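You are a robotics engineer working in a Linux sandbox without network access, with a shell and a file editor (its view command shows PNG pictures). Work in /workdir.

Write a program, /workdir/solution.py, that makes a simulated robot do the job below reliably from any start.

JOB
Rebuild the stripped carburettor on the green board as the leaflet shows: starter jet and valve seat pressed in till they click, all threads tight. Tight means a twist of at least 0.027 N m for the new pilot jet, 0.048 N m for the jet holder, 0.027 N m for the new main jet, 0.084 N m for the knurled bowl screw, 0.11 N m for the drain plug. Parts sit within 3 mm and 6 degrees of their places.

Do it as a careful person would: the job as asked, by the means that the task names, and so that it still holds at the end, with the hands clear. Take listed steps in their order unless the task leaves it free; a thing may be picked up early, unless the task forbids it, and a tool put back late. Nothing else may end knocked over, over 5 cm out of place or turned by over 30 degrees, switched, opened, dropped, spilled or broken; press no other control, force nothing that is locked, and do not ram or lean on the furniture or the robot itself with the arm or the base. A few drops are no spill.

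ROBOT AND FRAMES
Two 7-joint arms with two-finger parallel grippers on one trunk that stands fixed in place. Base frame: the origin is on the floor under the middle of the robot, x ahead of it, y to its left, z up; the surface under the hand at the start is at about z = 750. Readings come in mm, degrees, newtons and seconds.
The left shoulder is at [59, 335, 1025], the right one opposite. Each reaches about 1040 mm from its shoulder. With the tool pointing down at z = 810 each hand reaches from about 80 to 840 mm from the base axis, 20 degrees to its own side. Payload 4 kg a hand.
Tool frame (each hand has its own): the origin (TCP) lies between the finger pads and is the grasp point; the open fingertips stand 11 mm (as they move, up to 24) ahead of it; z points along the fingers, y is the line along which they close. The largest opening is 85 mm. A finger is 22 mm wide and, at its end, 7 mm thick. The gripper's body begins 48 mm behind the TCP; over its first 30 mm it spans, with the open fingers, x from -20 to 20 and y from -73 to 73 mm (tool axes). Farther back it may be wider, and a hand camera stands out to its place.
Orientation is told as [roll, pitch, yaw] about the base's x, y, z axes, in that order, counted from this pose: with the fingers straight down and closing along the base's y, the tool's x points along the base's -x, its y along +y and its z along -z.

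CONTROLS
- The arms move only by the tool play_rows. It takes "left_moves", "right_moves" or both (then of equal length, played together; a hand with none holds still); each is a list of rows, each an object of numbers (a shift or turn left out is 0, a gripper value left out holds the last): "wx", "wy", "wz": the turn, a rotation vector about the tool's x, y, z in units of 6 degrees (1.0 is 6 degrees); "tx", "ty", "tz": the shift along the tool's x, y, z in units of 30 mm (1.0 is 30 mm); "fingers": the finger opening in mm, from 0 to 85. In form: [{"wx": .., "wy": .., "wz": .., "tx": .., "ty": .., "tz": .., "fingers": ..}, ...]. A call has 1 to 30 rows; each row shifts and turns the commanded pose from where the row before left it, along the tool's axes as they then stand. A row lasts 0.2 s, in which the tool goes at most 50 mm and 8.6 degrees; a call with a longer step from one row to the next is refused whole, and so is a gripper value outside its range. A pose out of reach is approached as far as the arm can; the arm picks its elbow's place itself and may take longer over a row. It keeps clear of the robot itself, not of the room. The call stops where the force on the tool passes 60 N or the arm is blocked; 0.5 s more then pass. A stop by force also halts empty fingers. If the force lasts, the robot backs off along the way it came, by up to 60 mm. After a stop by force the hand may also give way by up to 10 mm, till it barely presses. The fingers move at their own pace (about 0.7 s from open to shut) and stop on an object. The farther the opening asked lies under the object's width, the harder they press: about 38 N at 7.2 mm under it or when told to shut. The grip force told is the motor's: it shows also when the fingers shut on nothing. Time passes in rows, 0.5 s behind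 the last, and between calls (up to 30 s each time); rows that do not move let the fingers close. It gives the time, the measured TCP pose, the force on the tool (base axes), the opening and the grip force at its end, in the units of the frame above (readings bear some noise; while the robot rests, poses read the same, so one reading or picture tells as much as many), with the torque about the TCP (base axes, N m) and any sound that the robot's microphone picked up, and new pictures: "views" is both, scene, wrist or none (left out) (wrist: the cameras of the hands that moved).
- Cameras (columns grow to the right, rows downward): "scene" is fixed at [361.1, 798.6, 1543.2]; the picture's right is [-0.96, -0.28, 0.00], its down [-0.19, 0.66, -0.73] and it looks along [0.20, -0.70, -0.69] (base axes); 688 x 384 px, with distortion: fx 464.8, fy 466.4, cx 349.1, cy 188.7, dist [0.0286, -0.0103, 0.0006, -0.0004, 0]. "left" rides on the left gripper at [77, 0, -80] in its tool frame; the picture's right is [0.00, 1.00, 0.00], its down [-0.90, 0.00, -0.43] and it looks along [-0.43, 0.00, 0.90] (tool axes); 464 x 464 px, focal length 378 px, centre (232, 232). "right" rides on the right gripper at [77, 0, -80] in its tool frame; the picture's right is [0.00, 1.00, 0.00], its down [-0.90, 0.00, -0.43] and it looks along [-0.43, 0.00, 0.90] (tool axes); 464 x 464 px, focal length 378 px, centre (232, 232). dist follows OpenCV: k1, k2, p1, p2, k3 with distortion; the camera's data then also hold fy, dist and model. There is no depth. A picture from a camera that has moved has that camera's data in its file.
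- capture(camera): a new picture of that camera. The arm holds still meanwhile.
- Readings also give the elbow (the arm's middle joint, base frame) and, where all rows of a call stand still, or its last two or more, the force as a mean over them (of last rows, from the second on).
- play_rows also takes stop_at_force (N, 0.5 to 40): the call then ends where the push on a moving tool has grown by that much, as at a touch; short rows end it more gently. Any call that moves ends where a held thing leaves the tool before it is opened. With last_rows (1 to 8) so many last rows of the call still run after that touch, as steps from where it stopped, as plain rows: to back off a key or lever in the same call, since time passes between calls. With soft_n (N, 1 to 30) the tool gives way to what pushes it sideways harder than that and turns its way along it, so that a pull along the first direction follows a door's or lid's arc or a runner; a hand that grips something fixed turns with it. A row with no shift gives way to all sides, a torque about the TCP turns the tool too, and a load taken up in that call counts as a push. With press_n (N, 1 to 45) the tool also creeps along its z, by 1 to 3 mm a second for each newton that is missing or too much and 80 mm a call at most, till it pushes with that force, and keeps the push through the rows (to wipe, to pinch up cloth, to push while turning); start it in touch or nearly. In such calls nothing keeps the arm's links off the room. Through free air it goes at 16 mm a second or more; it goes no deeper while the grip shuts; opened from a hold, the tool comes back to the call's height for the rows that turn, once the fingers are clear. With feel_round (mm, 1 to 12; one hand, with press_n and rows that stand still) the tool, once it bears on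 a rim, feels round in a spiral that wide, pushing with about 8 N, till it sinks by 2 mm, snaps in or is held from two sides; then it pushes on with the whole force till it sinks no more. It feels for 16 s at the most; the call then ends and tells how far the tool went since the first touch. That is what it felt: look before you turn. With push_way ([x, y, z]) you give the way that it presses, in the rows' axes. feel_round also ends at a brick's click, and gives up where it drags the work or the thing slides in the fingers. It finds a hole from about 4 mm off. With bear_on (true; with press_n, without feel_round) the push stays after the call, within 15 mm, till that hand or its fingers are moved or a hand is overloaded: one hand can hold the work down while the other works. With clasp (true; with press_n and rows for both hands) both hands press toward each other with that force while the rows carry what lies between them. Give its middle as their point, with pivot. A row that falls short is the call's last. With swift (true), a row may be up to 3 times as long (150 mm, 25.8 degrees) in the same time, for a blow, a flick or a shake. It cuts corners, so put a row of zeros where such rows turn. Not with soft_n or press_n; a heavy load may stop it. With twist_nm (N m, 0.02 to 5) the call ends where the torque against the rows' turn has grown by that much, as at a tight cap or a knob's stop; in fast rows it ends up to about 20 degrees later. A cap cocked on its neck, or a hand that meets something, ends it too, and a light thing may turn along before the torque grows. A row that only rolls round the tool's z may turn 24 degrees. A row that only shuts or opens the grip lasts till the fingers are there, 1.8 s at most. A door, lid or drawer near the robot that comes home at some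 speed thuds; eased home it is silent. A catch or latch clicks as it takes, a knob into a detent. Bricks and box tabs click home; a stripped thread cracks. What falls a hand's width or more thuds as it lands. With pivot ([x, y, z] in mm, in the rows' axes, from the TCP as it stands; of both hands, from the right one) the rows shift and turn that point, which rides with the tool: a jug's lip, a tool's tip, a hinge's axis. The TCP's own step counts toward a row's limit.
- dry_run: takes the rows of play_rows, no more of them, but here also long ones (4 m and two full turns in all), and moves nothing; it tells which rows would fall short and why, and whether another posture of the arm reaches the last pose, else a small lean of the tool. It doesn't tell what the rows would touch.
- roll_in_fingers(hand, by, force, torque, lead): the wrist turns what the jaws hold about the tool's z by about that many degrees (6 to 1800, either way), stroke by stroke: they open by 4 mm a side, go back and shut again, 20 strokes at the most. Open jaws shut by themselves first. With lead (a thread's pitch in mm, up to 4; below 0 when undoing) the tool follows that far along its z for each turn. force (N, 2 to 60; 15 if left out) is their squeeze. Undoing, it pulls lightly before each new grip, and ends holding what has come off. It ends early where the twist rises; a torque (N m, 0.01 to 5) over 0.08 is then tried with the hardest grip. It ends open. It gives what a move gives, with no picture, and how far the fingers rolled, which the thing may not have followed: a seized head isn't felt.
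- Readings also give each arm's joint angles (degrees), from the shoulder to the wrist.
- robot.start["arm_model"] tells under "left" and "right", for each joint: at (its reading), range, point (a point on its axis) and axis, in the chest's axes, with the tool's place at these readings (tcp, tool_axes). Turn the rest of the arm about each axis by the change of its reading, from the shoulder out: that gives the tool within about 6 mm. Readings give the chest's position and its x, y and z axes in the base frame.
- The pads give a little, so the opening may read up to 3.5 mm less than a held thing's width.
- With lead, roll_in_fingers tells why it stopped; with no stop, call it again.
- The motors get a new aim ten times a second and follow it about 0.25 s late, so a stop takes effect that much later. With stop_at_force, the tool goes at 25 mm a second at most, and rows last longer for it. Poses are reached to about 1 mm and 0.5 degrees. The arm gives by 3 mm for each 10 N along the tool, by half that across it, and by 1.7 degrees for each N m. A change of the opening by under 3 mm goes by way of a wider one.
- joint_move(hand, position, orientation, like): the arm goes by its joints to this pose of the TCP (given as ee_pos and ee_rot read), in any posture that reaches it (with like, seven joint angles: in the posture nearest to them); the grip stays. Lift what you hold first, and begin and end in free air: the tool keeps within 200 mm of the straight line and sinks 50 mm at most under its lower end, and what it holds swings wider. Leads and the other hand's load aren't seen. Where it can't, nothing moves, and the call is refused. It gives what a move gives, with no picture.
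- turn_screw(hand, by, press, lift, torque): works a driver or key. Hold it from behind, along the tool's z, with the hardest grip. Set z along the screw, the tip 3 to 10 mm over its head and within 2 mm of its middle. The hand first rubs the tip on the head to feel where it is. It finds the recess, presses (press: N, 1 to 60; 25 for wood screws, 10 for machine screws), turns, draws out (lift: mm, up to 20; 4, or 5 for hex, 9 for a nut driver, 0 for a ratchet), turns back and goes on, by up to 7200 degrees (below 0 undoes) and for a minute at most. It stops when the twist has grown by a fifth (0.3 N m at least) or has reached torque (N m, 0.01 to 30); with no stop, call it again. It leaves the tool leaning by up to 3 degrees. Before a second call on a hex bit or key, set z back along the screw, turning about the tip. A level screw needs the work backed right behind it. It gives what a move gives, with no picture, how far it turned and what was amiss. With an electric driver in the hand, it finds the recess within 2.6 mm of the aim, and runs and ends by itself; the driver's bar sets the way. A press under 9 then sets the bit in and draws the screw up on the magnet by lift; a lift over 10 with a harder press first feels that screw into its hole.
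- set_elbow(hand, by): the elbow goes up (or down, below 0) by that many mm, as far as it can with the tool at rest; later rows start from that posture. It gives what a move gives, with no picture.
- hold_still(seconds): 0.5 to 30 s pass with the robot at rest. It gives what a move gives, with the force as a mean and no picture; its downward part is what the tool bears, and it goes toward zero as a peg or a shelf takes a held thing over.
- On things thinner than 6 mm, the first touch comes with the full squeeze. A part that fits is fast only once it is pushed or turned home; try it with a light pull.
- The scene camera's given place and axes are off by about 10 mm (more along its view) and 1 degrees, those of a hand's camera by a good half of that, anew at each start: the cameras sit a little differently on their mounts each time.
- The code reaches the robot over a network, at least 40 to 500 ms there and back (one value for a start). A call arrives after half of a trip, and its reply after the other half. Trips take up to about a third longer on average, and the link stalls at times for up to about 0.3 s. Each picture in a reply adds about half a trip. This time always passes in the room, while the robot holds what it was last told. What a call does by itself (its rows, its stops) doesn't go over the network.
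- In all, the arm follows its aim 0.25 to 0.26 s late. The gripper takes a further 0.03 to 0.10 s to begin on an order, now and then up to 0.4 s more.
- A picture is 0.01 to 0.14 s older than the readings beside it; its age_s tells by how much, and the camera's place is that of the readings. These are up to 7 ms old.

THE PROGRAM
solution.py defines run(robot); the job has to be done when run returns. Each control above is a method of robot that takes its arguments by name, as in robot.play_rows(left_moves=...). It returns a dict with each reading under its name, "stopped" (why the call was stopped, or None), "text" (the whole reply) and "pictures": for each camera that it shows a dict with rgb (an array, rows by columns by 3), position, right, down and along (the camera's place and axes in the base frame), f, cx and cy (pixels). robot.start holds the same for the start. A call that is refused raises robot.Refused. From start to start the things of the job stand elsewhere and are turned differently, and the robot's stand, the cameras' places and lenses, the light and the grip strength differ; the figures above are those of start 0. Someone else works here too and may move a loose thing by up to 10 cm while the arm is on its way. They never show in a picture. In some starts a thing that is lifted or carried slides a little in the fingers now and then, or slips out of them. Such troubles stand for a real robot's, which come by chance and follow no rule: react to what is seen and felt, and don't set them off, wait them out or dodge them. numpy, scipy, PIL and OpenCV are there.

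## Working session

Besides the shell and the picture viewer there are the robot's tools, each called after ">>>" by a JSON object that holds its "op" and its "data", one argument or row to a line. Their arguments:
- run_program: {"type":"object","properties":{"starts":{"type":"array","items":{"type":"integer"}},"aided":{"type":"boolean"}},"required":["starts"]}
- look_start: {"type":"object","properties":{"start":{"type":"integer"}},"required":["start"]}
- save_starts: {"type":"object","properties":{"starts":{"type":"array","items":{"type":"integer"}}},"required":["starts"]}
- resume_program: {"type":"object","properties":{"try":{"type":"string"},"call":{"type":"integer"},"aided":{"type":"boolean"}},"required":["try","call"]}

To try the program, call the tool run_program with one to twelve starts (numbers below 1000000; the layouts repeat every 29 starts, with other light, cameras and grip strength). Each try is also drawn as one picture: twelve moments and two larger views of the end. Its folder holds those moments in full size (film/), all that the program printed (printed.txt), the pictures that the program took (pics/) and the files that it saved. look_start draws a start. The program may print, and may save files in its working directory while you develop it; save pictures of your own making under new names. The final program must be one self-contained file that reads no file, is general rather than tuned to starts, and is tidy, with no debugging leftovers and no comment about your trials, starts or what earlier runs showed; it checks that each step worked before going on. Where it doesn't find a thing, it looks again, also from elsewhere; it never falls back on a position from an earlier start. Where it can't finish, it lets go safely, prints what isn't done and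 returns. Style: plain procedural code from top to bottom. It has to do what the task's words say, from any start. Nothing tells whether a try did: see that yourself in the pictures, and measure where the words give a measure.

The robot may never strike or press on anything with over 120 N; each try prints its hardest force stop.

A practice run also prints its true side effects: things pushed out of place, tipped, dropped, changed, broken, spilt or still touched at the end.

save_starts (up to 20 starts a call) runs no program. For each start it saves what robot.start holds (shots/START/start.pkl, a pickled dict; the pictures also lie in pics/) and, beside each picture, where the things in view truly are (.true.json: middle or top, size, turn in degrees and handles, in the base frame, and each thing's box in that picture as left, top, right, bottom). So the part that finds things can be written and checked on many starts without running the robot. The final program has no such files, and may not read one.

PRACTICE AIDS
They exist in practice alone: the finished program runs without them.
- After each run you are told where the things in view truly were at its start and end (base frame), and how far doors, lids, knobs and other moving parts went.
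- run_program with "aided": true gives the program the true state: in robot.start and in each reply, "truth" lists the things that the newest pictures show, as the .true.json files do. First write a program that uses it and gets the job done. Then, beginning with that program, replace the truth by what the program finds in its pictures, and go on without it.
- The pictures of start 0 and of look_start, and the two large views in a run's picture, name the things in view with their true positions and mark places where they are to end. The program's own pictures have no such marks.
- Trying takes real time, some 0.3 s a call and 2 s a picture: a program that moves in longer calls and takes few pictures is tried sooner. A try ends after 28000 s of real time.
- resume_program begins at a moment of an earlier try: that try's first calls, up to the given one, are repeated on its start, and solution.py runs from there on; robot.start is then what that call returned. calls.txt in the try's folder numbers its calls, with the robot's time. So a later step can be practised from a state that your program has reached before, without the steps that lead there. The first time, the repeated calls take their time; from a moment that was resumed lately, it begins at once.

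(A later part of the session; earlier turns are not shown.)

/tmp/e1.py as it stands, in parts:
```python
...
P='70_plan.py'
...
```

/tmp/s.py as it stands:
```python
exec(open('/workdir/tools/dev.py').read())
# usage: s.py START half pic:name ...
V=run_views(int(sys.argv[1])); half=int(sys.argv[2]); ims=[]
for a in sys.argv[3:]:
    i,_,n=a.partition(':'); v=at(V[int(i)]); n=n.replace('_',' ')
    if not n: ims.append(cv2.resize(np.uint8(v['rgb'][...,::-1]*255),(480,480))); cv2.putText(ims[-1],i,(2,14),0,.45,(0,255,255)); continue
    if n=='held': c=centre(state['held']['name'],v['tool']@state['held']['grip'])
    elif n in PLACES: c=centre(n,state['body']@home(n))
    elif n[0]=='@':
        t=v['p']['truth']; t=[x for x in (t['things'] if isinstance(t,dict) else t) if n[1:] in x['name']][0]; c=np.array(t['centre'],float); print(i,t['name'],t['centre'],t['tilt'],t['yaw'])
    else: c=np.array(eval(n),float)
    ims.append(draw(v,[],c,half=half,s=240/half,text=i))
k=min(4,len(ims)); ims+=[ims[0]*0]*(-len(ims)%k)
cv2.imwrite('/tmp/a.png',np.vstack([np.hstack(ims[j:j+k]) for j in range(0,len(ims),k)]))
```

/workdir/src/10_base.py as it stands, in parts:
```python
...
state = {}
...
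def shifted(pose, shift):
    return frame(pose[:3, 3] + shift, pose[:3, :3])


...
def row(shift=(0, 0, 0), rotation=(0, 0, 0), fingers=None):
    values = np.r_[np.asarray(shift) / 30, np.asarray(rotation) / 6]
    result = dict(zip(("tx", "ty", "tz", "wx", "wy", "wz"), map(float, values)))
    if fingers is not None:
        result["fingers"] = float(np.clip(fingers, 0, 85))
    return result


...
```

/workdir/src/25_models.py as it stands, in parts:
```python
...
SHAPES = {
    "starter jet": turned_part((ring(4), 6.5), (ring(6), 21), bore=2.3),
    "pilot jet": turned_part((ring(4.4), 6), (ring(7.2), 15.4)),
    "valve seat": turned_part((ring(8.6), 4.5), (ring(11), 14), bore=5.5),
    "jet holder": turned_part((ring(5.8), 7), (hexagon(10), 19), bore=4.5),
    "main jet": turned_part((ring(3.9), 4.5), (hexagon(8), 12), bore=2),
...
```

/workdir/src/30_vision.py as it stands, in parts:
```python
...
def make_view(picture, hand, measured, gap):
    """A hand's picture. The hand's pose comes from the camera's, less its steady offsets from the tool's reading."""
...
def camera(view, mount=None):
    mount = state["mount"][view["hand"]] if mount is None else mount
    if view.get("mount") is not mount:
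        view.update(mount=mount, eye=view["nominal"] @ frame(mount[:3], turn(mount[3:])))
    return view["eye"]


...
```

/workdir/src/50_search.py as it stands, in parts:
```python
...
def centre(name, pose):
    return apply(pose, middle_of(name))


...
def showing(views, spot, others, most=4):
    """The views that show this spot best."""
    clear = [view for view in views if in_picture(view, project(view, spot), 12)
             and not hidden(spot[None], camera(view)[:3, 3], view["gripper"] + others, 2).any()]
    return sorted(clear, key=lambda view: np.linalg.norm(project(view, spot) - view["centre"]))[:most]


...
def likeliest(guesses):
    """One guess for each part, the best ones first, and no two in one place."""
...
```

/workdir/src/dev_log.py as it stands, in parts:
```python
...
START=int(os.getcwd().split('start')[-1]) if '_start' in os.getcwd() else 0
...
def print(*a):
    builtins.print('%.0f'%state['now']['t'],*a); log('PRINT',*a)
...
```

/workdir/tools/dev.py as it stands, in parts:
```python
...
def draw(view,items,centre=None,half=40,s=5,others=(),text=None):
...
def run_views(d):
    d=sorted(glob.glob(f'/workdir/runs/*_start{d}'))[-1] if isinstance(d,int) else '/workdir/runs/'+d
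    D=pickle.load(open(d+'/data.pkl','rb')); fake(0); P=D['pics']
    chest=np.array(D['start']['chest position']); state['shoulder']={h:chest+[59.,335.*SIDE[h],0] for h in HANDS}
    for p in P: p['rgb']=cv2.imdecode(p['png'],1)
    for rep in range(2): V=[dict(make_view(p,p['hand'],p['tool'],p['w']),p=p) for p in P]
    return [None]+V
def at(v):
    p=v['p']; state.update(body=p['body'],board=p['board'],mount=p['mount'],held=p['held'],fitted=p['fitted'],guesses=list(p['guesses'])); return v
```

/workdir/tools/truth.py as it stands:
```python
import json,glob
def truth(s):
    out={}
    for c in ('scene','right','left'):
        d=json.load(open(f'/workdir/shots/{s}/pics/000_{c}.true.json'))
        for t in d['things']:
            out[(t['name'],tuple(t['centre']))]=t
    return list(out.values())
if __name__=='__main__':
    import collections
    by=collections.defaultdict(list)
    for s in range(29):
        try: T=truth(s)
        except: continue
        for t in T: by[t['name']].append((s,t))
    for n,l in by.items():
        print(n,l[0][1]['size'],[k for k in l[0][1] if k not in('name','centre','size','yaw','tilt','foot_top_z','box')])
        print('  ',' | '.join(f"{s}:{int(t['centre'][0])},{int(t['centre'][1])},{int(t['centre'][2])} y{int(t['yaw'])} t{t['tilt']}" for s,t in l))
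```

```bash
cd /workdir; W=200 ./lg 328 | awk '/inspect.*main jet ->/{f=1} f' | sed -n 1,32p; echo;  W=200 ./lg 343 | awk '/inspect.*valve seat ->/{f=1} f' | sed -n 1,36p; echo;  W=200 ./lg 347 | awk '/inspect.*valve seat ->/{f=1} f' | sed -n 1,50p
```

```text
 729.7 inspect #57 main jet -> main jet 0.47 [484.1 -152.8 755.5] T175; main jet 0.36 [486.3 -152.4 756.1] | true (([484., -153., 756.]), 180, -52.0)
 733.8 TAKE main jet right hover 0.49 cost 6.1 lean 5 u 106 grip [-6. 0. 16.4] -> relay [530.2 125.3 774.7]
 740.9 grip #59 d [0.6 0.1 -0.] tilt 0.0 m 0.65 w 8.0 g 37 true-est [-0.5 -0.1 -0.4] T180
 753.6 advance True foot [530.9 125.3 773.] F [0.2 0.7 0.7]
 753.6 release foot [-147.3 -60.9 -92.9] [0.2 0.7 0.7]
 761.6 inspect #61 main jet -> main jet 0.48 [531.2 126.9 765.] T93 | true (([531., 127., 766.]), 90, 89.0)
 777.5 TAKE main jet left hover 0.55 cost 10.2 lean 12 u 28 grip [7.5 0. 22.3] -> relay [532.1 120.1 767.6]
 785.2 grip #63 d [-0.3 0.2 0.] tilt 0.0 m 0.34 w 8.2 g 37 true-est [0.3 -0.1 -1.1] T90
 797.5 advance False foot [532. 119.3 765.6] F [0.2 0.1 -0.1]
 797.5 release foot [-141.2 -61.4 -100.3] [0.2 0.1 -0.1]
 804.2 inspect #65 main jet -> main jet 0.57 [534.2 125.4 765.6] T87 | true (([534., 125., 766.]), 90, 151.0)
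 809.2 TAKE main jet left hover 0.62 cost 7.2 lean 57 u 57 grip [-2.4 -0. 33.3] -> relay [535.1 125.3 763.]
 815.2 PRINT Trouble with the main jet: the fingers did not get it.
 827.7 body #68 d [0.3 0.4 -0.3] -0.1 m 0.62 0.62
 840.2 inspect #70 main jet -> | true (([533., 122., 766.]), 90, 170.0)
 891.2 survey (260, None) 16
 891.2 search #86 main jet 0.35 [532.3 121.8 765.7] T89
 900.0 inspect #88 main jet -> main jet 0.48 [532.8 122.1 765.6] T88 | true (([533., 122., 766.]), 90, 170.0)
 906.7 TAKE main jet left hover 0.66 cost 7.3 lean 58 u 72 grip [-2.4 -0. 33.3] -> relay [535.1 125.3 763.]
 914.4 PRINT Trouble with the main jet: the fingers did not get it.
 925.1 body #91 d [-0. -0.1 0.2] 0.0 m 0.67 0.68
 968.7 survey (260, None) 16
 968.7 search #107 main jet 0.32 [531.6 119.9 765.3] T88
 980.6 inspect #109 main jet -> main jet 0.44 [532.3 120.1 765.9] T92 | true (([532., 120., 766.]), 90, 171.0)
 994.0 TAKE main jet left hover 0.65 cost 8.0 lean 62 u 72 grip [-2.4 -0. 33.3] -> relay [535.1 125.3 763.]
1002.1 PRINT Trouble with the main jet: the fingers did not get it.
1012.7 body #112 d [-0.2 -0.1 -0.2] 0.0 m 0.66 0.66
1024.5 inspect #114 main jet -> | true (([542., 102., 766.]), 90, -82.0)
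1071.7 survey (260, None) 16
1071.7 search #130 main jet 0.47 [541.9 102.2 765.6] T96
1082.2 inspect #132 main jet -> main jet 0.58 [542.1 101.7 766.] T92 | true (([542., 102., 766.]), 90, -82.0)
1093.9 TAKE main jet right hover 0.58 cost 10.8 lean 42 u 130 grip [4.6 0. 33.6] -> relay [535.1 125.3 763.]

 514.7 inspect #59 valve seat -> valve seat 0.48 [393.3 100.1 754.] T94; jet holder 0.35 [388.8 100.6 753.7] T88 | true (([394., 100., 755.]), 90, -90.0)
 525.1 TAKE valve seat left hover 0.49 cost 8.8 lean 11 u 29 grip [-8.4 0. 21.] -> relay [442. -170.4 768.5]
 532.8 grip #61 d [-0.5 -0.1 0.3] tilt 0.0 m 0.51 w 10.7 g 42 true-est [1.2 -0.2 -2.2] T90
 542.2 advance False foot [440.9 -171.3 765.9] F [0.1 0.7 2.]
 542.2 release foot [-88. 225.4 -99.3] [0.1 0.7 2.]
 551.3 inspect #63 valve seat -> valve seat 0.53 [432.6 -172.1 766.3] T92; jet holder 0.38 [435.1 -171.8 766.9] T93; valve seat 0.35 [429.2 -172.1 768.9] | true (([433., -172., 768.]), 90
 562.7 TAKE valve seat left hover 0.57 cost 9.3 lean 13 u 48 grip [-8.4 0. 21.] -> relay [441. -166.9 768.5]
 570.4 grip #65 d [-0.3 -0.2 -0.6] tilt 0.0 m 0.42 w 10.7 g 42 true-est [0.4 0.3 -1.1] T90
 581.7 advance False foot [440.8 -166.8 766.3] F [-1.6 0.9 3.]
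 581.7 release foot [-84.2 222.9 -98.9] [-1.6 0.9 3.]
 588.8 inspect #67 valve seat -> valve seat 0.55 [434.6 -171.1 766.2] T91; jet holder 0.41 [436.9 -169.7 766.5] T91 | true (([435., -171., 768.]), 90, -59.0)
 602.0 TAKE valve seat left hover 0.60 cost 10.1 lean 14 u 77 grip [-8.4 0. 21.] -> relay [441. -166.9 768.5]
 609.7 grip #69 d [-0.5 -0.1 0.5] tilt 0.0 m 0.54 w 10.8 g 42 true-est [0.6 -0.2 -2.3] T90
 617.8 advance False foot [442. -166.9 765.8] F [-0.6 0.1 1.9]
 617.8 release foot [-85.1 221.9 -99.4] [-0.6 0.1 1.9]
 626.8 inspect #71 valve seat -> valve seat 0.50 [435.1 -170.1 766.2] T93; jet holder 0.37 [437.6 -168.6 766.4] T93; main jet 0.36 [434. -169.5 766.2] T90 | true (([435., -170., 768.]), 
 638.9 TAKE valve seat left hover 0.58 cost 9.2 lean 12 u 76 grip [-8.4 0. 21.] -> relay [441. -166.9 768.5]
 645.9 grip #73 d [-0.2 -0. -0.6] tilt 0.0 m 0.59 w 10.9 g 42 true-est [-0.2 0.2 -1.3] T91
 654.0 advance False foot [442.6 -168. 765.9] F [-0.3 0.5 3.7]
 654.0 release foot [-86.3 222.1 -99.3] [-0.3 0.5 3.7]
 656.4 PRINT Trouble with the valve seat: it could not be stood up.
 665.2 body #75 d [-0.1 0.1 -0.2] 0.1 m 0.57 0.57
 671.1 inspect #77 valve seat -> valve seat 0.51 [433.7 -167.1 766.2] T92; jet holder 0.39 [435.8 -166.1 766.9] T94; main jet 0.38 [433.7 -168.5 765.7] T90 | true (([434., -167., 768.]), 
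 679.4 TAKE valve seat left hover 0.59 cost 9.1 lean 13 u 77 grip [-8.4 0. 21.] -> relay [441. -166.9 768.5]
 687.3 grip #79 d [0.1 -0.1 -0.3] tilt 0.0 m 0.56 w 10.8 g 42 true-est [-0. 0. -1.5] T90
 698.7 advance False foot [441.2 -167.6 766.5] F [-0.6 1. 3.7]
 698.7 release foot [-84.6 223.1 -98.4] [-0.6 1. 3.7]
 708.3 inspect #81 valve seat -> valve seat 0.49 [436.3 -173.1 766.1] T93; jet holder 0.38 [438.4 -171.9 766.6] T94 | true (([436., -173., 768.]), 90, -60.0)
 719.6 TAKE valve seat left hover 0.58 cost 9.6 lean 12 u 76 grip [-8.4 0. 21.] -> relay [441. -166.9 768.5]
 726.3 grip #83 d [-0.4 -0. 0.6] tilt 0.0 m 0.58 w 10.9 g 42 true-est [0.2 -0.2 -2.6] T90
 736.3 advance False foot [441.6 -167.6 765.2] F [-0.4 0.7 2.1]
 736.3 release foot [-84.8 222.7 -99.8] [-0.4 0.7 2.1]
 743.2 inspect #85 valve seat -> valve seat 0.55 [434.6 -171.4 766.] T91; jet holder 0.42 [437.1 -169.9 766.5] T94; main jet 0.36 [433.6 -170.8 765.9] T94 | true (([435., -171., 768.]), 
 752.9 TAKE valve seat left hover 0.60 cost 12.5 lean 14 u 76 grip [-0.7 0. 23.1] -> relay [442. -170.4 768.5]
 760.8 grip #87 d [0.1 -0.3 -0.6] tilt 0.0 m 0.51 w 11.1 g 42 true-est [-0.1 0.2 -1.4] T90
 772.4 advance False foot [442.5 -170.3 766.9] F [-0.8 0. 4.3]

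 459.2 inspect #42 valve seat -> valve seat 0.49 [700.8 327.1 753.8] T89; main jet 0.41 [701.6 327.1 753.8] T90; float needle 0.29 [701.2 320.7 758.1] | true (([701., 326., 755.]), 90, 179.0)
 459.2 PRINT Trouble with the valve seat: there is no way to get at the valve seat.
 473.9 body #44 d [0.2 -0.6 0.3] 0.1 m 0.57 0.57
 479.6 inspect #46 valve seat -> valve seat 0.45 [700.4 327.6 753.9] T90; main jet 0.37 [701.5 327.4 753.7] T93; jet holder 0.35 [700.7 331.4 754.3] T93 | true (([701., 326., 755.]), 90, 179.0)
 479.6 PRINT Trouble with the valve seat: there is no way to get at the valve seat.
 494.8 body #48 d [0.1 0.2 -0.] 0.0 m 0.60 0.59
 500.2 inspect #50 valve seat -> valve seat 0.48 [701. 326.9 754.6] T89; main jet 0.41 [701.9 326.8 754.8] T90 | true (([701., 326., 755.]), 90, 179.0)
 505.2 TAKE valve seat left hover 0.47 cost 9.0 lean 49 u 67 grip [1.8 0. 33.5] -> relay [530.7 174.5 763.]
 511.3 PRINT Trouble with the valve seat: the fingers did not get it.
 521.2 body #53 d [0.1 0.2 -0.2] -0.0 m 0.53 0.50
 562.1 survey (260, None) 16
 562.1 search #69 valve seat 0.27 [701.1 321.9 754.5] T94
 574.6 inspect #71 valve seat -> valve seat 0.52 [701.3 321.1 755.5] T92 | true (([701., 321., 755.]), 90, -141.0)
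 580.4 TAKE valve seat left hover 0.47 cost 7.6 lean 52 u 108 grip [1.8 0. 33.5] -> relay [530.7 174.5 763.]
 587.2 grip #73 d [-0.6 0.2 0.1] tilt 0.0 m 0.60 w 10.7 g 38 true-est [0.9 0.5 -0.5] T90
 596.0 STOP stopped in row 1 (left hand): the held thing left the tool; the commanded pose is now the measured one
 596.0 advance True foot [531.4 174.1 787.8] F [0.4 1.4 -0.2]
 596.0 release foot [-137.9 -70.4 -78.] [0.4 1.4 -0.2]
 602.6 inspect #75 valve seat -> | true (([519., 162., 768.]), 90, -48.0)
 619.3 survey (260, ([531.3, 174.2, 794.8])) 6
 619.3 search #81 valve seat 0.47 [518.6 162. 766.8] T90
 625.1 inspect #83 valve seat -> valve seat 0.41 [518.7 161.2 767.9] T93 | true (([519., 162., 768.]), 90, -48.0)
 633.5 TAKE valve seat left hover 0.61 cost 5.8 lean 63 u 103 grip [1.5 0. 32.8] -> relay [530.7 174.5 763.]
 640.5 grip #85 d [-0.4 -0.1 0.1] tilt 0.0 m 0.80 w 10.3 g 38 true-est [-0.5 -0.5 1.1] T90
 652.2 advance True foot [529.8 175.2 763.5] F [-0.5 0.4 1.4]
 652.2 release foot [-139. -72. -102.3] [-0.5 0.4 1.4]
 658.5 inspect #87 valve seat -> valve seat 0.58 [530.2 175.1 768.8]; main jet 0.46 [531.3 176.9 767.9]; jet holder 0.37 [530.1 172.6 771.5] | true (([530., 175., 769.]), 0, 43.0)
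 661.7 TAKE valve seat left hover 0.70 cost 5.9 lean 0 u 34 grip [-6. 0. 33.9] 
 667.7 grip #89 d [-1.2 0.1 -0.2] tilt 0.0 m 0.62 w 10.8 g 38 true-est [1.5 -0. 0.1] T1
 673.0 grip #90 d [-0.9 0.1 1.2] tilt 0.0 m 0.53 0.69 0.33 0.32 w 10.8 g 38 true-est [2.4 0.2 -1.5] T1
 673.0 body #90 d [0.2 -0. -0.1] 0.1 m 0.68 0.68
 678.3 advance False foot [-16. 0.6 7.9] F [-0.8 1.6 4.1]
 678.3 release foot [-16. 0.6 7.9] [-0.8 1.6 4.1]
 688.4 HEARD snap
 688.4 advance touched [1.5 -0.6 0.2]
 691.3 pressed valve seat 8 True (([-9.7, 0.6, 19.]), ([-1.5, 0.2, 8.3]))
 696.1 body #92 d [-0.6 0. -0.1] -0.2 m 0.64 0.64
 696.1 seen #92 valve seat merit 0.73 miss [0. 0. -0.6] tilt 0.1 yaw -0 true miss [0.7 0.3 0.1] T0
 702.2 inspect #94 jet holder -> jet holder 0.68 [536.7 -88.4 770.9]; main jet 0.38 [538.4 -87.1 767.9] | true (([537., -89., 771.]), 0, -137.0)
 704.5 TAKE jet holder left hover 0.74 cost 2.7 lean 0 u 146 grip [0. 0. 38.4] 
 710.0 grip #96 d [-0.4 -0.1 0.1] tilt 0.0 m 0.66 w 10.2 g 38 true-est [1.1 -0.5 -0.1] T0
 718.0 grip #97 d [-0.1 0.2 2.2] tilt 0.0 m 0.68 0.74 0.74 0.44 w 10.2 g 38 true-est [0.7 -0.2 -1.1] T0
 718.0 body #97 d [-0.1 0.6 0.1] -0.0 m 0.62 0.61
 723.4 advance False foot [6. 0.5 11.4] F [1.4 -1.5 -0.1]
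 724.5 grip #98 d [0. 0.2 1.5] tilt 0.0 m 0.75 0.76 0.76 0.48 w 10.2 g 38 true-est [0.8 0. -0.8] T1
 724.5 body #98 d [0.3 -0.2 0.1] -0.2 m 0.64 0.64
 730.0 advance False foot [5.4 0.1 12.4] F [-1.1 0.4 3.7]
 821.2 strokes True 230 301 300 301(-0.06) 300 301 300 133!(0.01) 2!(0.10) total 2167
 825.4 body #100 d [0.1 0.1 -0.1] 0.2 m 0.64 0.64
 825.4 seen #100 jet holder merit 0.72 miss [0.2 0.1 -0.2] tilt 0.6 yaw 27 true miss [0.4 -0.5 0.6] T0
```

```bash
cd /workdir; awk '$2>1850 && $2<1860' runs/028_start333/joints.txt | cut -c1-200; echo; for s in 319 320 332 334 347; do t=$(grep -m1 "TAKE copper" runs/028_start$s/log.txt | awk '{print $1}'); awk -v t=$t '$2>t && $2<t+7.5' runs/028_start$s/joints.txt | cut -d']' -f1,4,5 | tr '\n' '|'; echo; done;  W=200 ./lg 347 | awk '$1>1440' | grep -v " body " | sed -n 1,22p; awk '$2>1510 && $2<1525' runs/028_start347/joints.txt | cut -d']' -f1,2,4,5
```

```text
right 1850.6 [550.7, -265.4, 843.6] [0.0, 0.0, -161.4] [29.4, 41.0, 35.8, 94.2, -28.3, 54.1, 35.3] 84.9 [0.3, -0.3, -0.2] [-0.01, -0.01, 0.0]
right 1852.5 [555.2, -263.0, 817.6] [0.0, -0.2, 179.8] [30.9, 45.0, 38.6, 94.2, -33.5, 53.1, 20.1] 22.7 [-0.5, 0.9, 0.2] [-0.03, -0.03, 0.0]
right 1853.3 [555.3, -262.9, 818.9] [0.0, -0.1, 179.8] [30.9, 44.9, 38.7, 94.2, -33.4, 53.2, 20.1] 22.7 [0.7, -0.6, -0.6] [0.03, 0.04, 0.01]
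right 1856.6 [556.1, -263.9, 796.0] [0.0, -0.2, 179.8] [29.8, 46.9, 37.0, 94.9, -34.8, 50.4, 21.2] 22.7 [0.1, 0.1, 1.0] [0.03, -0.03, 0.01]
right 1857.4 [555.6, -263.2, 794.3] [0.0, -0.2, 179.8] [29.9, 47.0, 36.9, 95.0, -34.9, 50.2, 21.2] 22.7 [0.0, -0.2, -0.6] [-0.02, -0.01, 0.02]
right 1858.8 [556.4, -258.2, 795.4] [-0.5, -0.1, -179.9] [29.9, 46.9, 36.6, 94.9, -35.1, 50.3, 21.3] 2.0 [1.1, 5.2, 1.6] [0.15, -0.02, 0.0]

right 1303.0 [605.5, -261.7, 795.4] 22.7 [-0.2, -0.1, -0.3] [0.01, -0.02, 0.01|right 1303.8 [605.0, -261.9, 794.3] 22.7 [0.5, -0.4, -0.6] [0.01, -0.03, 0.02|right 1304.9 [604.9, -261.7, 794.0] 16.7 [-0.8, 0.6, 0.2] [0.02, 0.03, 0.0|right 1305.8 [605.5, -261.2, 820.2] 16.7 [-0.3, 0.0, 0.0] [0.04, 0.02, 0.03|
right 1817.4 [605.7, -261.6, 794.2] 23.0 [0.7, -0.5, -0.4] [-0.02, 0.01, -0.01|right 1818.5 [605.3, -262.3, 793.6] 23.0 [0.4, 1.0, 0.9] [0.02, -0.01, -0.04|right 1819.6 [605.0, -261.8, 793.6] 23.0 [-0.2, -0.2, 0.7] [-0.01, -0.01, 0.0|
right 1535.3 [653.8, -261.9, 794.5] 23.0 [-0.7, 0.2, -0.1] [-0.06, 0.01, -0.03|right 1536.4 [654.7, -261.8, 793.2] 23.0 [0.6, -0.5, 0.5] [0.03, -0.01, 0.01|right 1537.6 [654.4, -262.3, 794.6] 23.0 [0.0, -0.3, -0.6] [-0.03, -0.03, -0.01|right 1538.7 [654.5, -262.2, 794.6] 23.0 [0.7, -0.7, -0.2] [0.01, -0.06, -0.04|
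right 1550.4 [705.3, -313.7, 795.6] 22.6 [0.5, -0.2, -0.5] [0.01, 0.02, 0.01|right 1551.5 [705.2, -312.6, 793.9] 22.6 [-0.3, -0.8, -0.4] [-0.01, 0.03, -0.02|right 1552.9 [705.1, -312.6, 793.8] 17.0 [0.6, -0.8, -1.3] [0.0, 0.03, -0.01|
right 1439.8 [640.2, -217.0, 795.3] 22.8 [-0.7, -0.3, 0.9] [0.0, -0.02, 0.02|right 1440.5 [641.3, -217.3, 795.4] 22.8 [0.0, -0.9, -0.2] [0.02, 0.0, 0.01|right 1441.3 [640.9, -216.7, 794.4] 22.8 [-0.4, 0.0, 0.9] [0.0, 0.03, -0.01|right 1442.5 [640.9, -216.7, 794.8] 16.7 [0.3, 0.7, -0.2] [-0.03, 0.0, -0.01|
== /workdir/runs/028_start347
1442.5 grip #160 d [0.7 -0. 0.2] tilt 0.0 m 0.75 w 16.7 g 38 true-est [-0.7 0.5 0.6] T0
1443.9 STOP stopped in row 1 (right hand): the held thing left the tool; the commanded pose is now the measured one
1443.9 PRINT Trouble with the copper washer: stopped in row 1 (right hand): the held thing left the tool; the commanded pose is now the measured one.
1497.1 survey (260, None) 16
1497.1 search #178 copper washer 0.73 [641.3 -187.4 763.2]
1509.8 inspect #180 copper washer -> copper washer 0.81 [641.2 -186.7 762.8] | true (([641., -187., 763.]), 180, 86.0)
1518.6 TAKE copper washer right hover 0.90 cost 7.8 lean 0 u 196 grip [0. 0. 25.6] -> relay [523.2 -110.4 763.]
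1525.5 PRINT Trouble with the copper washer: the fingers did not get it.
1559.6 carried [-3.2 2.2 -0.1] 0.4
1577.8 carried [-0. 4.8 0.] -0.7
1584.6 inspect #189 copper washer -> | true (([644., -191., 763.]), 180, 87.0)
1627.3 survey (260, None) 16
1627.3 search #205 copper washer 0.66 [644.4 -191.3 763.]
1633.7 inspect #207 copper washer -> copper washer 0.91 [644.5 -190.7 762.9] | true (([644., -191., 763.]), 180, 87.0)
1636.8 TAKE copper washer right hover 0.90 cost 17.0 lean 0 u 106 grip [0. 0. 24.9] 
1643.7 PRINT Trouble with the copper washer: the fingers did not get it.
1659.9 inspect #212 copper washer -> | true (([644., -192., 763.]), 180, 83.0)
1703.0 survey (260, None) 16
1703.0 search #228 copper washer 0.66 [643.7 -192.1 763.4]
1715.3 inspect #230 copper washer -> copper washer 0.70 [643.6 -192. 762.6] | true (([644., -192., 763.]), 180, 83.0)
1726.7 TAKE copper washer right hover 0.86 cost 8.2 lean 0 u 226 grip [0. 0. 25.6] -> relay [522.8 -125.4 763.]
right 1517.9 [642.9, -185.6, 811.4] [0.1, 0.1, -149.8] 22.9 [0.9, 0.0, -0.4] [0.0, 0.03, -0.02
right 1518.6 [641.1, -186.8, 812.5] [0.1, 0.1, -149.8] 22.9 [-0.7, -0.6, 0.5] [-0.01, -0.01, -0.01
right 1522.0 [640.3, -187.6, 787.8] [0.1, 0.0, -149.8] 22.9 [0.0, -0.2, 1.2] [0.03, 0.02, 0.0
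right 1522.8 [641.1, -187.3, 788.1] [0.1, 0.0, -150.3] 22.9 [0.2, 1.1, 0.4] [-0.01, 0.0, 0.01
right 1523.5 [640.5, -186.4, 787.7] [0.1, 0.0, -150.3] 22.9 [-0.4, -0.9, -0.1] [0.04, -0.03, -0.03
right 1524.3 [641.5, -186.3, 787.8] [-0.4, 0.0, -149.8] 22.9 [-0.4, -0.5, 0.1] [0.03, -0.01, 0.01
```

```bash
cd /workdir; export OMP_NUM_THREADS=1; python3 /tmp/s.py 333 60 238:@washer 239:@washer 259:@washer 263:@washer; cp /tmp/a.png /tmp/b.png; python3 /tmp/s.py 320 80 180:@plug 181:@plug 182:@plug 183:@plug;  python3 -c "
import cv2,numpy as np
cv2.imwrite('/tmp/a.png',np.vstack([cv2.imread('/tmp/b.png'),cv2.imread('/tmp/a.png')]))"
```

```text
bash:  9000 Killed                     python3 /tmp/s.py 333 60 238:@washer 239:@washer 259:@washer 263:@washer
bash:  9003 Killed                     python3 /tmp/s.py 320 80 180:@plug 181:@plug 182:@plug 183:@plug
```

View /tmp/a.png

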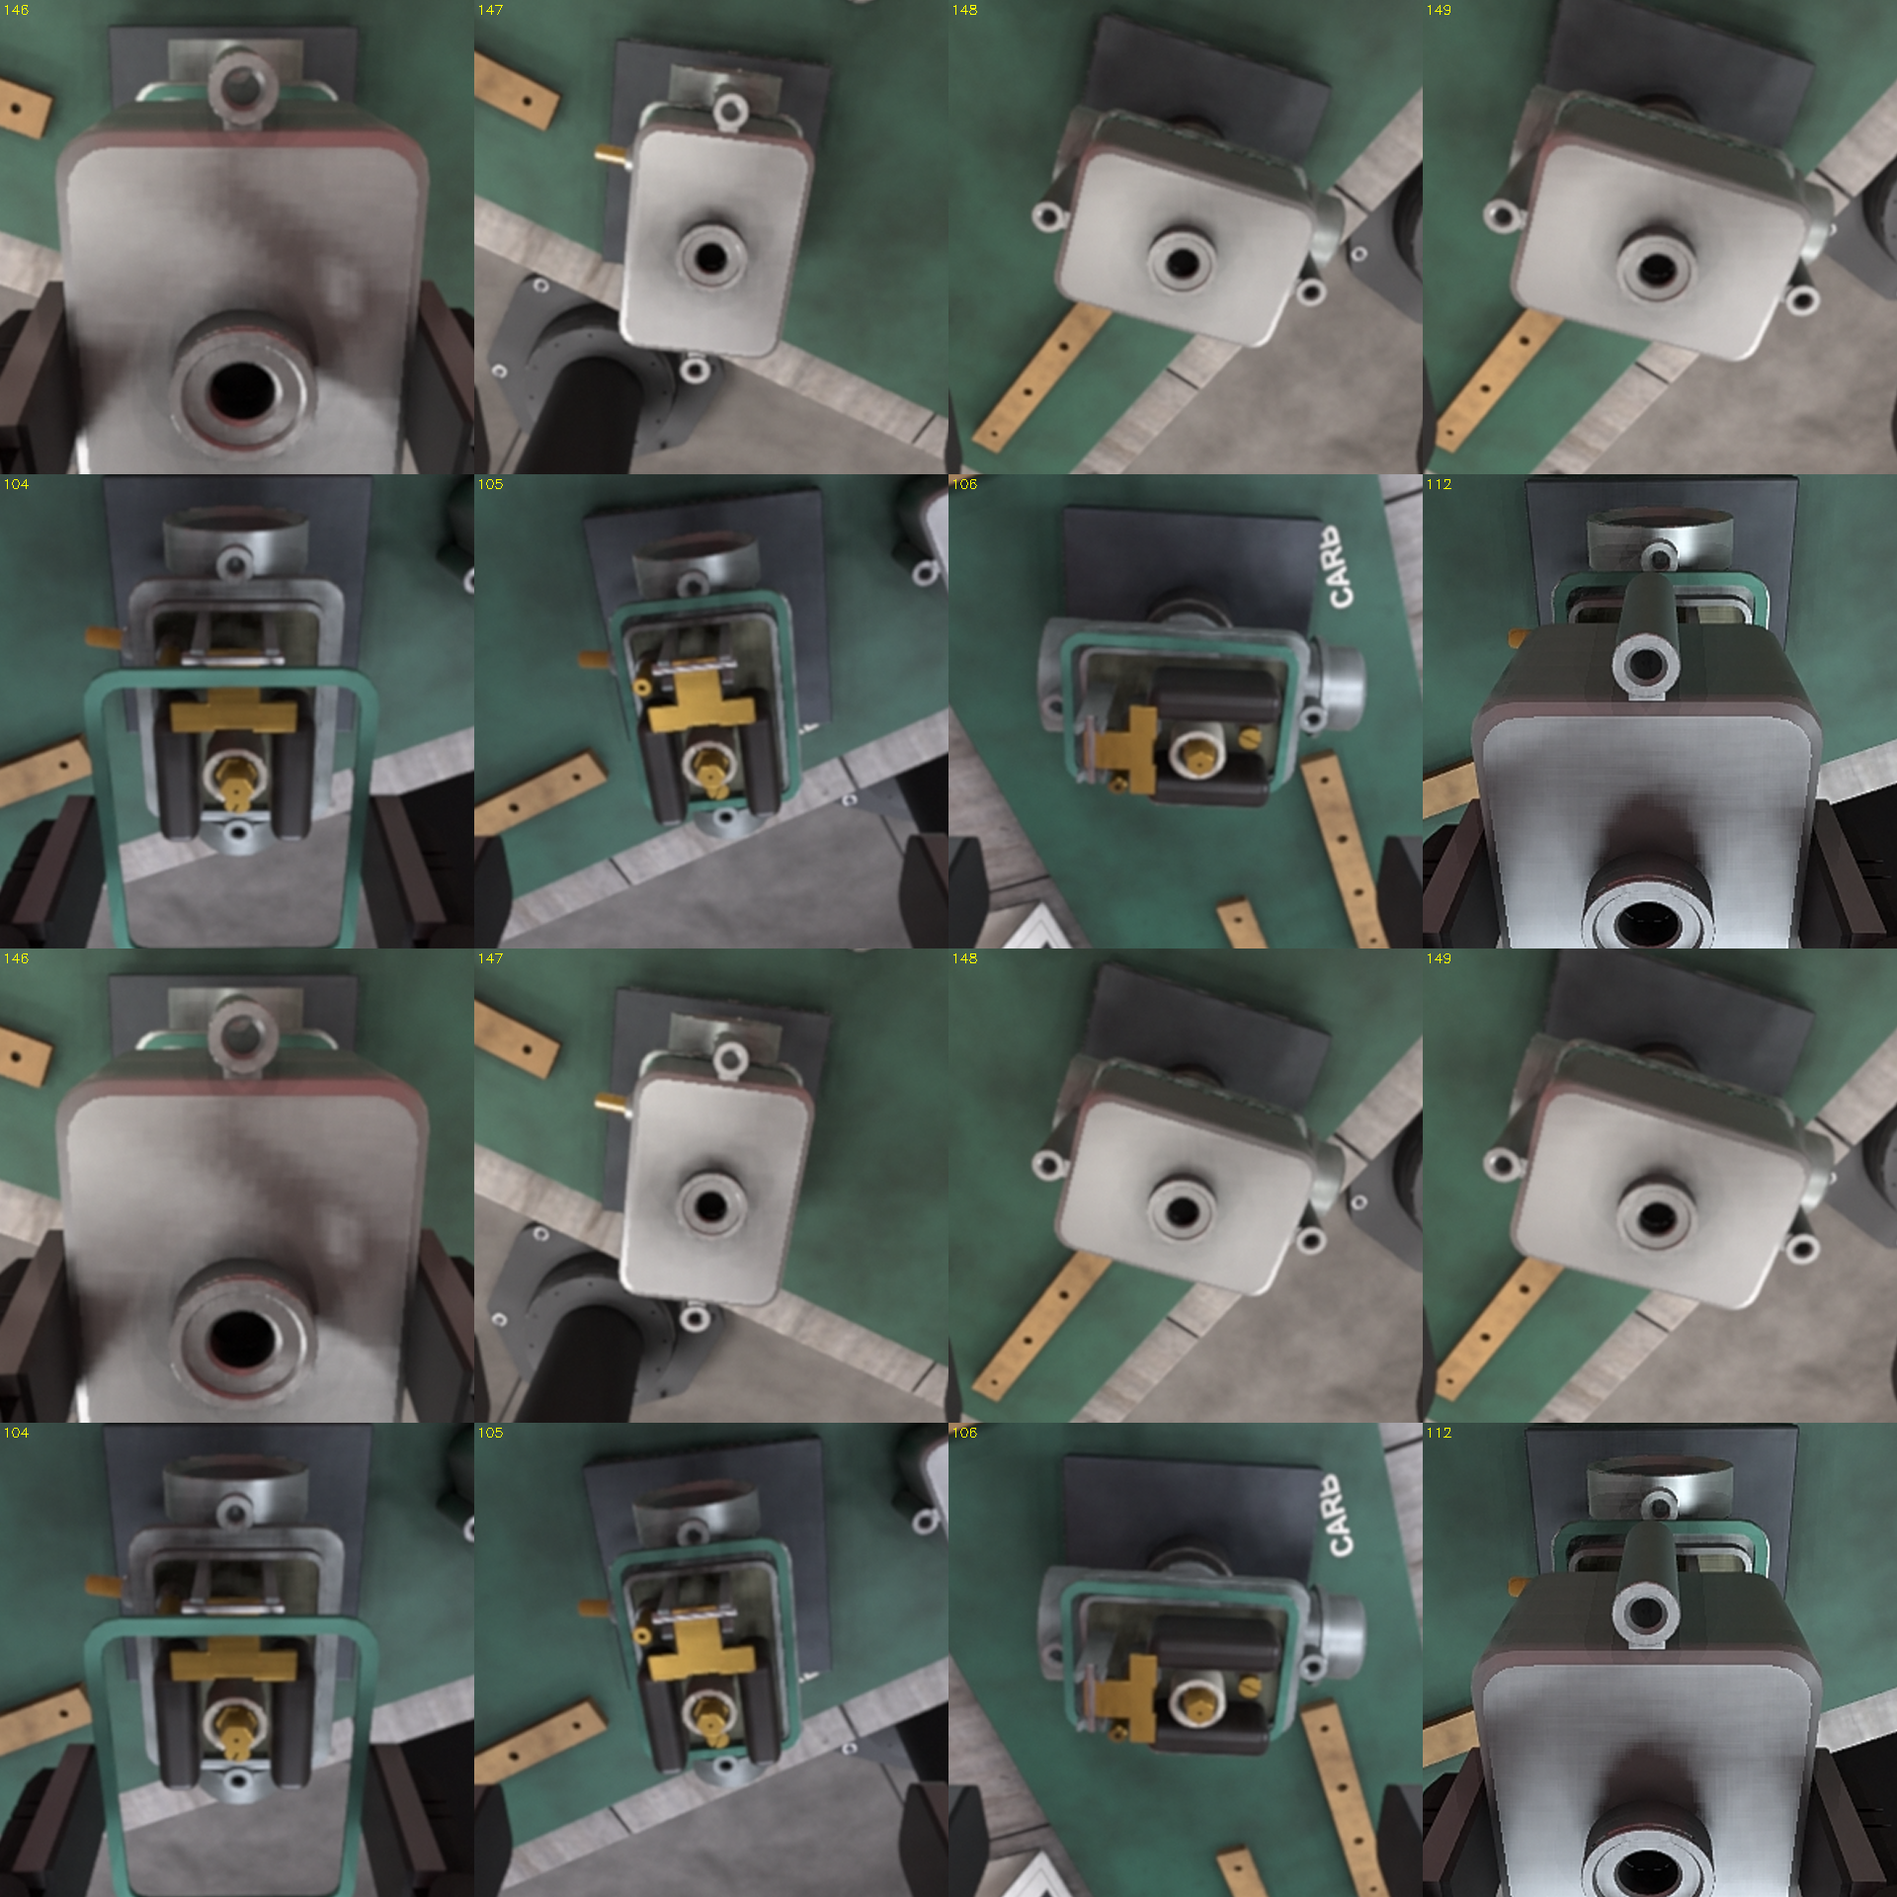

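```bash
cd /workdir; export OMP_NUM_THREADS=1; free -m | head -2; sed -n 64,90p tools/dev.py
```

```text
               total        used        free      shared  buff/cache   available
Mem:            3987         370        3617          13         216        3617
    return d,P
def run_views(d):
    d=sorted(glob.glob(f'/workdir/runs/*_start{d}'))[-1] if isinstance(d,int) else '/workdir/runs/'+d
    D=pickle.load(open(d+'/data.pkl','rb')); fake(0); P=D['pics']
    chest=np.array(D['start']['chest position']); state['shoulder']={h:chest+[59.,335.*SIDE[h],0] for h in HANDS}
    for p in P: p['rgb']=cv2.imdecode(p['png'],1)
    for rep in range(2): V=[dict(make_view(p,p['hand'],p['tool'],p['w']),p=p) for p in P]
    return [None]+V
def at(v):
    p=v['p']; state.update(body=p['body'],board=p['board'],mount=p['mount'],held=p['held'],fitted=p['fitted'],guesses=list(p['guesses'])); return v
```

```bash
cd /workdir; export OMP_NUM_THREADS=1; python3 - <<'E'
s=open('tools/dev.py').read()
a=s.index("    for p in P: p['rgb']=cv2.imdecode"); b=s.index("def at(v):")
s=s[:a]+'''    tiny=np.zeros((4,4,3),np.uint8)
    for p in P: make_view(dict(p,rgb=tiny),p['hand'],p['tool'],p['w'])
    class Lazy:
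        def __len__(s): return len(P)+1
        def __getitem__(s,i):
            if isinstance(i,slice): return [s[k] for k in range(*i.indices(len(s)))]
            p=P[i-1]; v=dict(make_view(dict(p,rgb=cv2.imdecode(p['png'],1)),p['hand'],p['tool'],p['w']),p=p); state['offsets'][p['hand']].pop(); return v
    L=Lazy(); L.P=[None]+P
    return L
'''+s[b:]
open('tools/dev.py','w').write(s)
E
python3 /tmp/s.py 333 60 238:@washer 239:@washer 259:[553,-258,771] 263:[553,-258,771]; cp /tmp/a.png /tmp/b.png; python3 /tmp/s.py 320 90 186:[640,-219,780] 187:[640,-219,780] 188:[640,-219,780] 189:[640,-219,780];  python3 -c "
import cv2,numpy as np
cv2.imwrite('/tmp/a.png',np.vstack([cv2.imread('/tmp/b.png'),cv2.imread('/tmp/a.png')]))"; W=150 ./lg 320 | awk '$1>1879 && $1<1970'
```

```text
238 copper washer [556.0, -263.0, 772.0] 0 -90.0
239 copper washer [556.0, -263.0, 772.0] 0 -90.0
1879.7 HEARD thud
1879.7 STOP stopped in row 14 (right hand): the held thing left the tool; the commanded pose is now the measured one
1879.7 PRINT Trouble with the drain plug: stopped in row 14 (right hand): the held thing left the tool; the commanded pose is now the measured one.
1889.7 body #177 d [-0.7 0.2 0.] -0.1 m 0.55 0.55
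1949.8 survey (260, None) 16
1949.8 search #193 drain plug 0.31 [473.4 -425.4 759.]
1967.2 inspect #195 drain plug -> | true (([640., -219., 780.]), 0, -15.0)
```

View /tmp/a.png

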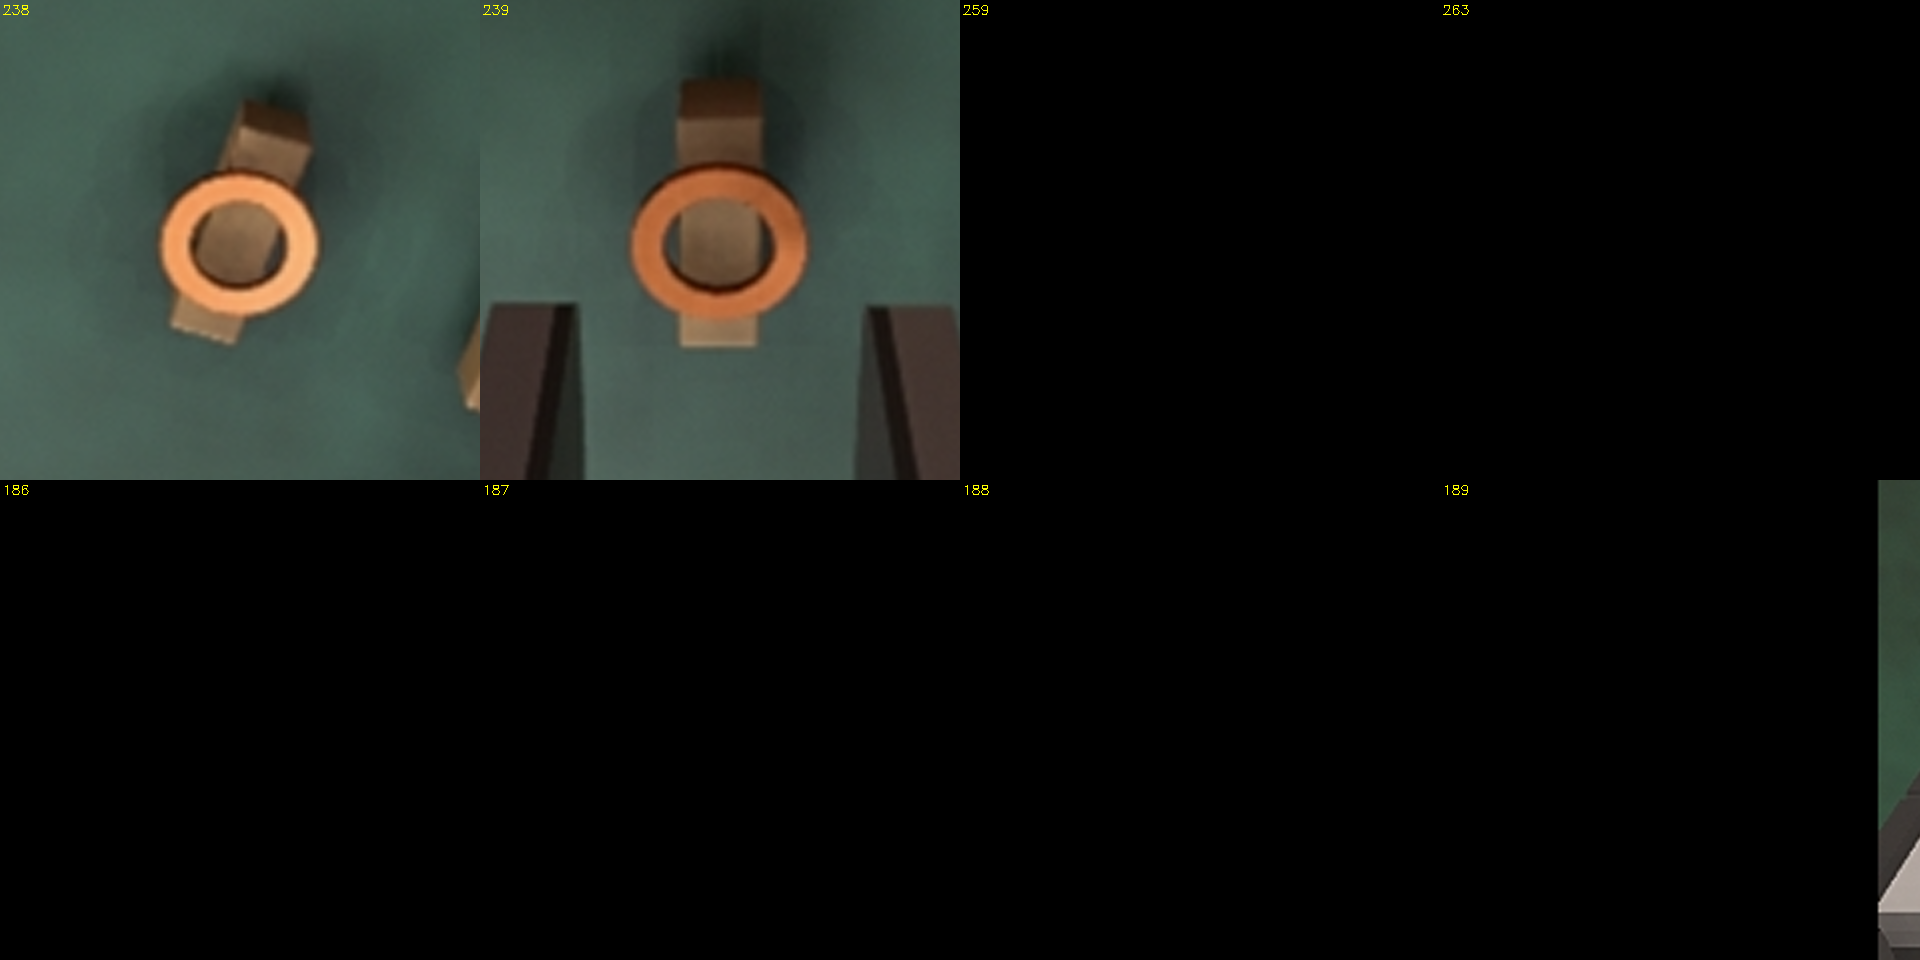

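```bash
cd /workdir; export OMP_NUM_THREADS=1; cat > /tmp/v.py <<'E'
exec(open('/workdir/tools/dev.py').read())
# v.py half  START:first:last:[x,y,z] ...  -> one row of four best views each
half=int(sys.argv[1]); rows=[]
for a in sys.argv[2:]:
    s,i0,i1,pt=a.split(':'); V=run_views(int(s) if s.isdigit() else s); c=np.array(eval(pt),float); sc=[]
    for i in range(int(i0),min(int(i1)+1,len(V))):
        v=at(V[i])
        if showing([v],c,[]): sc.append((np.linalg.norm(camera(v)[:3,3]-c),i))
    ims=[draw(at(V[i]),[],c,half=half,s=200/half,text=str(i)) for _,i in sorted(sc)[:4]]
    rows.append(np.hstack(ims+[np.zeros((400,400,3),np.uint8)]*(4-len(ims))))
cv2.imwrite('/tmp/a.png',np.vstack(rows))
E
python3 /tmp/v.py 60 333:242:310:[553,-258,771] 320:178:240:[640,-219,780]
```

```text
(no output)
```

View /tmp/a.png

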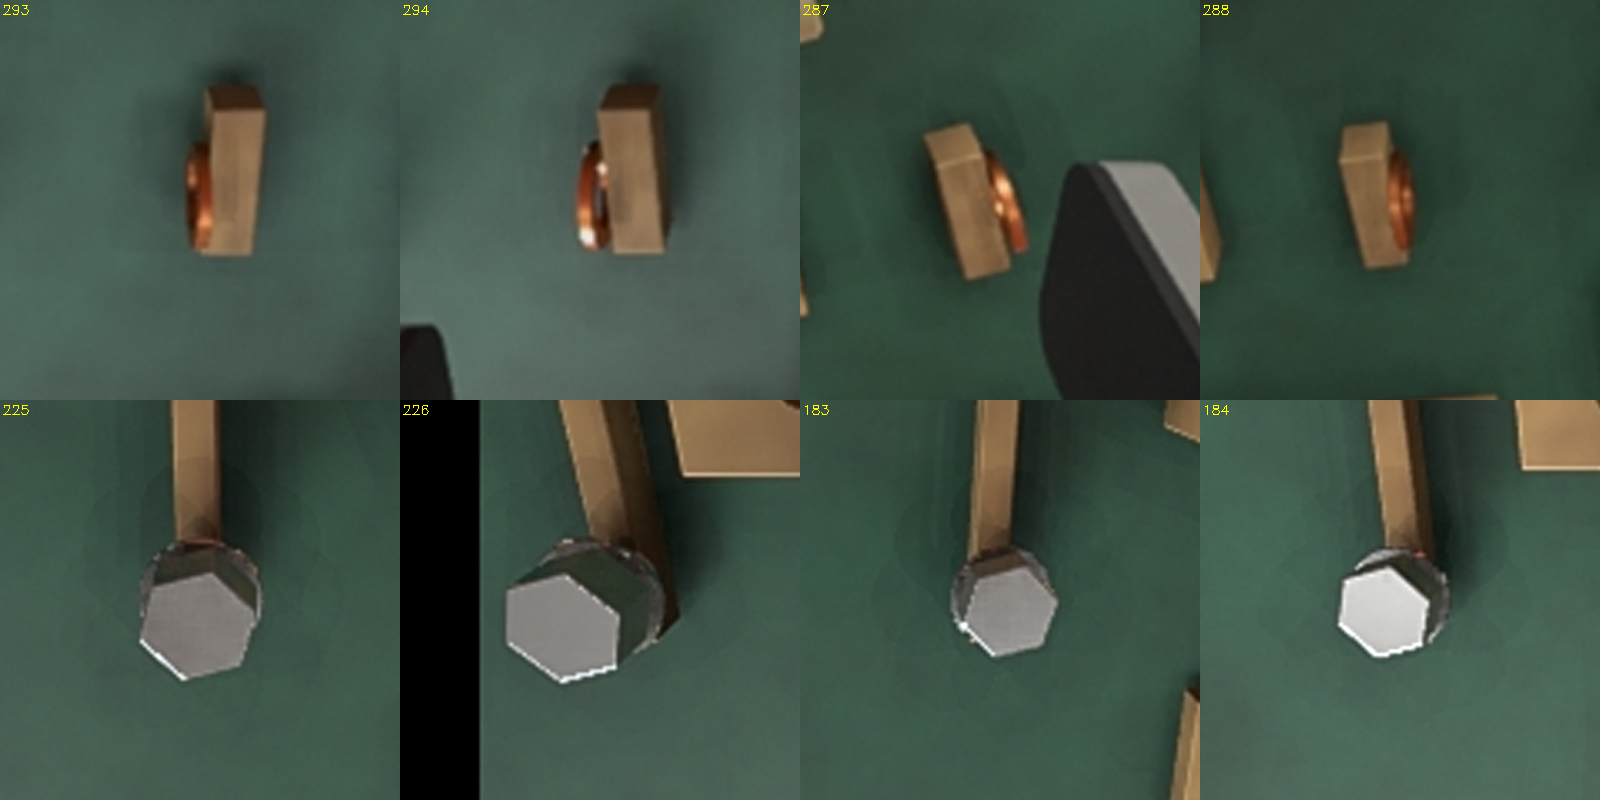

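```bash
cd /workdir; export OMP_NUM_THREADS=1; cat > /tmp/u.py <<'E'
exec(open('/workdir/tools/dev.py').read())
ims=[]
def tr(v,k):
    t=v['p']['truth']; return [x for x in (t['things'] if isinstance(t,dict) else t) if k in x['name']][0]
for s,idx in ((343,(62,63,64,68)),(347,(86,87,89,90))):
    V=run_views(s); row=[];row2=[]
    for i in idx:
        v=at(V[i]); t=tr(v,'seat'); print(i,t['centre'],t['tilt'],t['yaw'],t.get('size'))
        c=np.array(t['centre'],float)
        if state['held']: P=v['tool']@state['held']['taken']
        else:
            w=at(V[64 if i<65 else 68 if s==343 else 88]); P=likeliest(state['guesses'])['valve seat']['pose']; at(v)
        P=shifted(P,c-centre('valve seat',P))
        row.append(draw(v,[],c,half=32,s=7,text=str(i))); row2.append(draw(v,[(SHAPES['valve seat'],P)],c,half=32,s=7,text=str(i)))
    ims+=[np.hstack(row),np.hstack(row2)]
cv2.imwrite('/tmp/a.png',np.vstack(ims))
E
python3 /tmp/u.py
```

```text
62 [433.0, -172.0, 768.0] 90 -91.0 [11.0, 11.0, 14.0]
63 [433.0, -172.0, 768.0] 90 -91.0 [11.0, 11.0, 14.0]
64 [433.0, -172.0, 768.0] 90 -91.0 [11.0, 11.0, 14.0]
68 [435.0, -171.0, 768.0] 90 -59.0 [11.0, 11.0, 14.0]
86 [530.0, 175.0, 769.0] 0 43.0 [11.0, 11.0, 14.0]
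87 [530.0, 175.0, 769.0] 0 43.0 [11.0, 11.0, 14.0]
89 [530.0, 175.0, 769.0] 1 43.0 [11.0, 11.0, 14.0]
90 [602.0, 51.0, 905.0] 1 119.0 [11.0, 11.0, 14.0]
```

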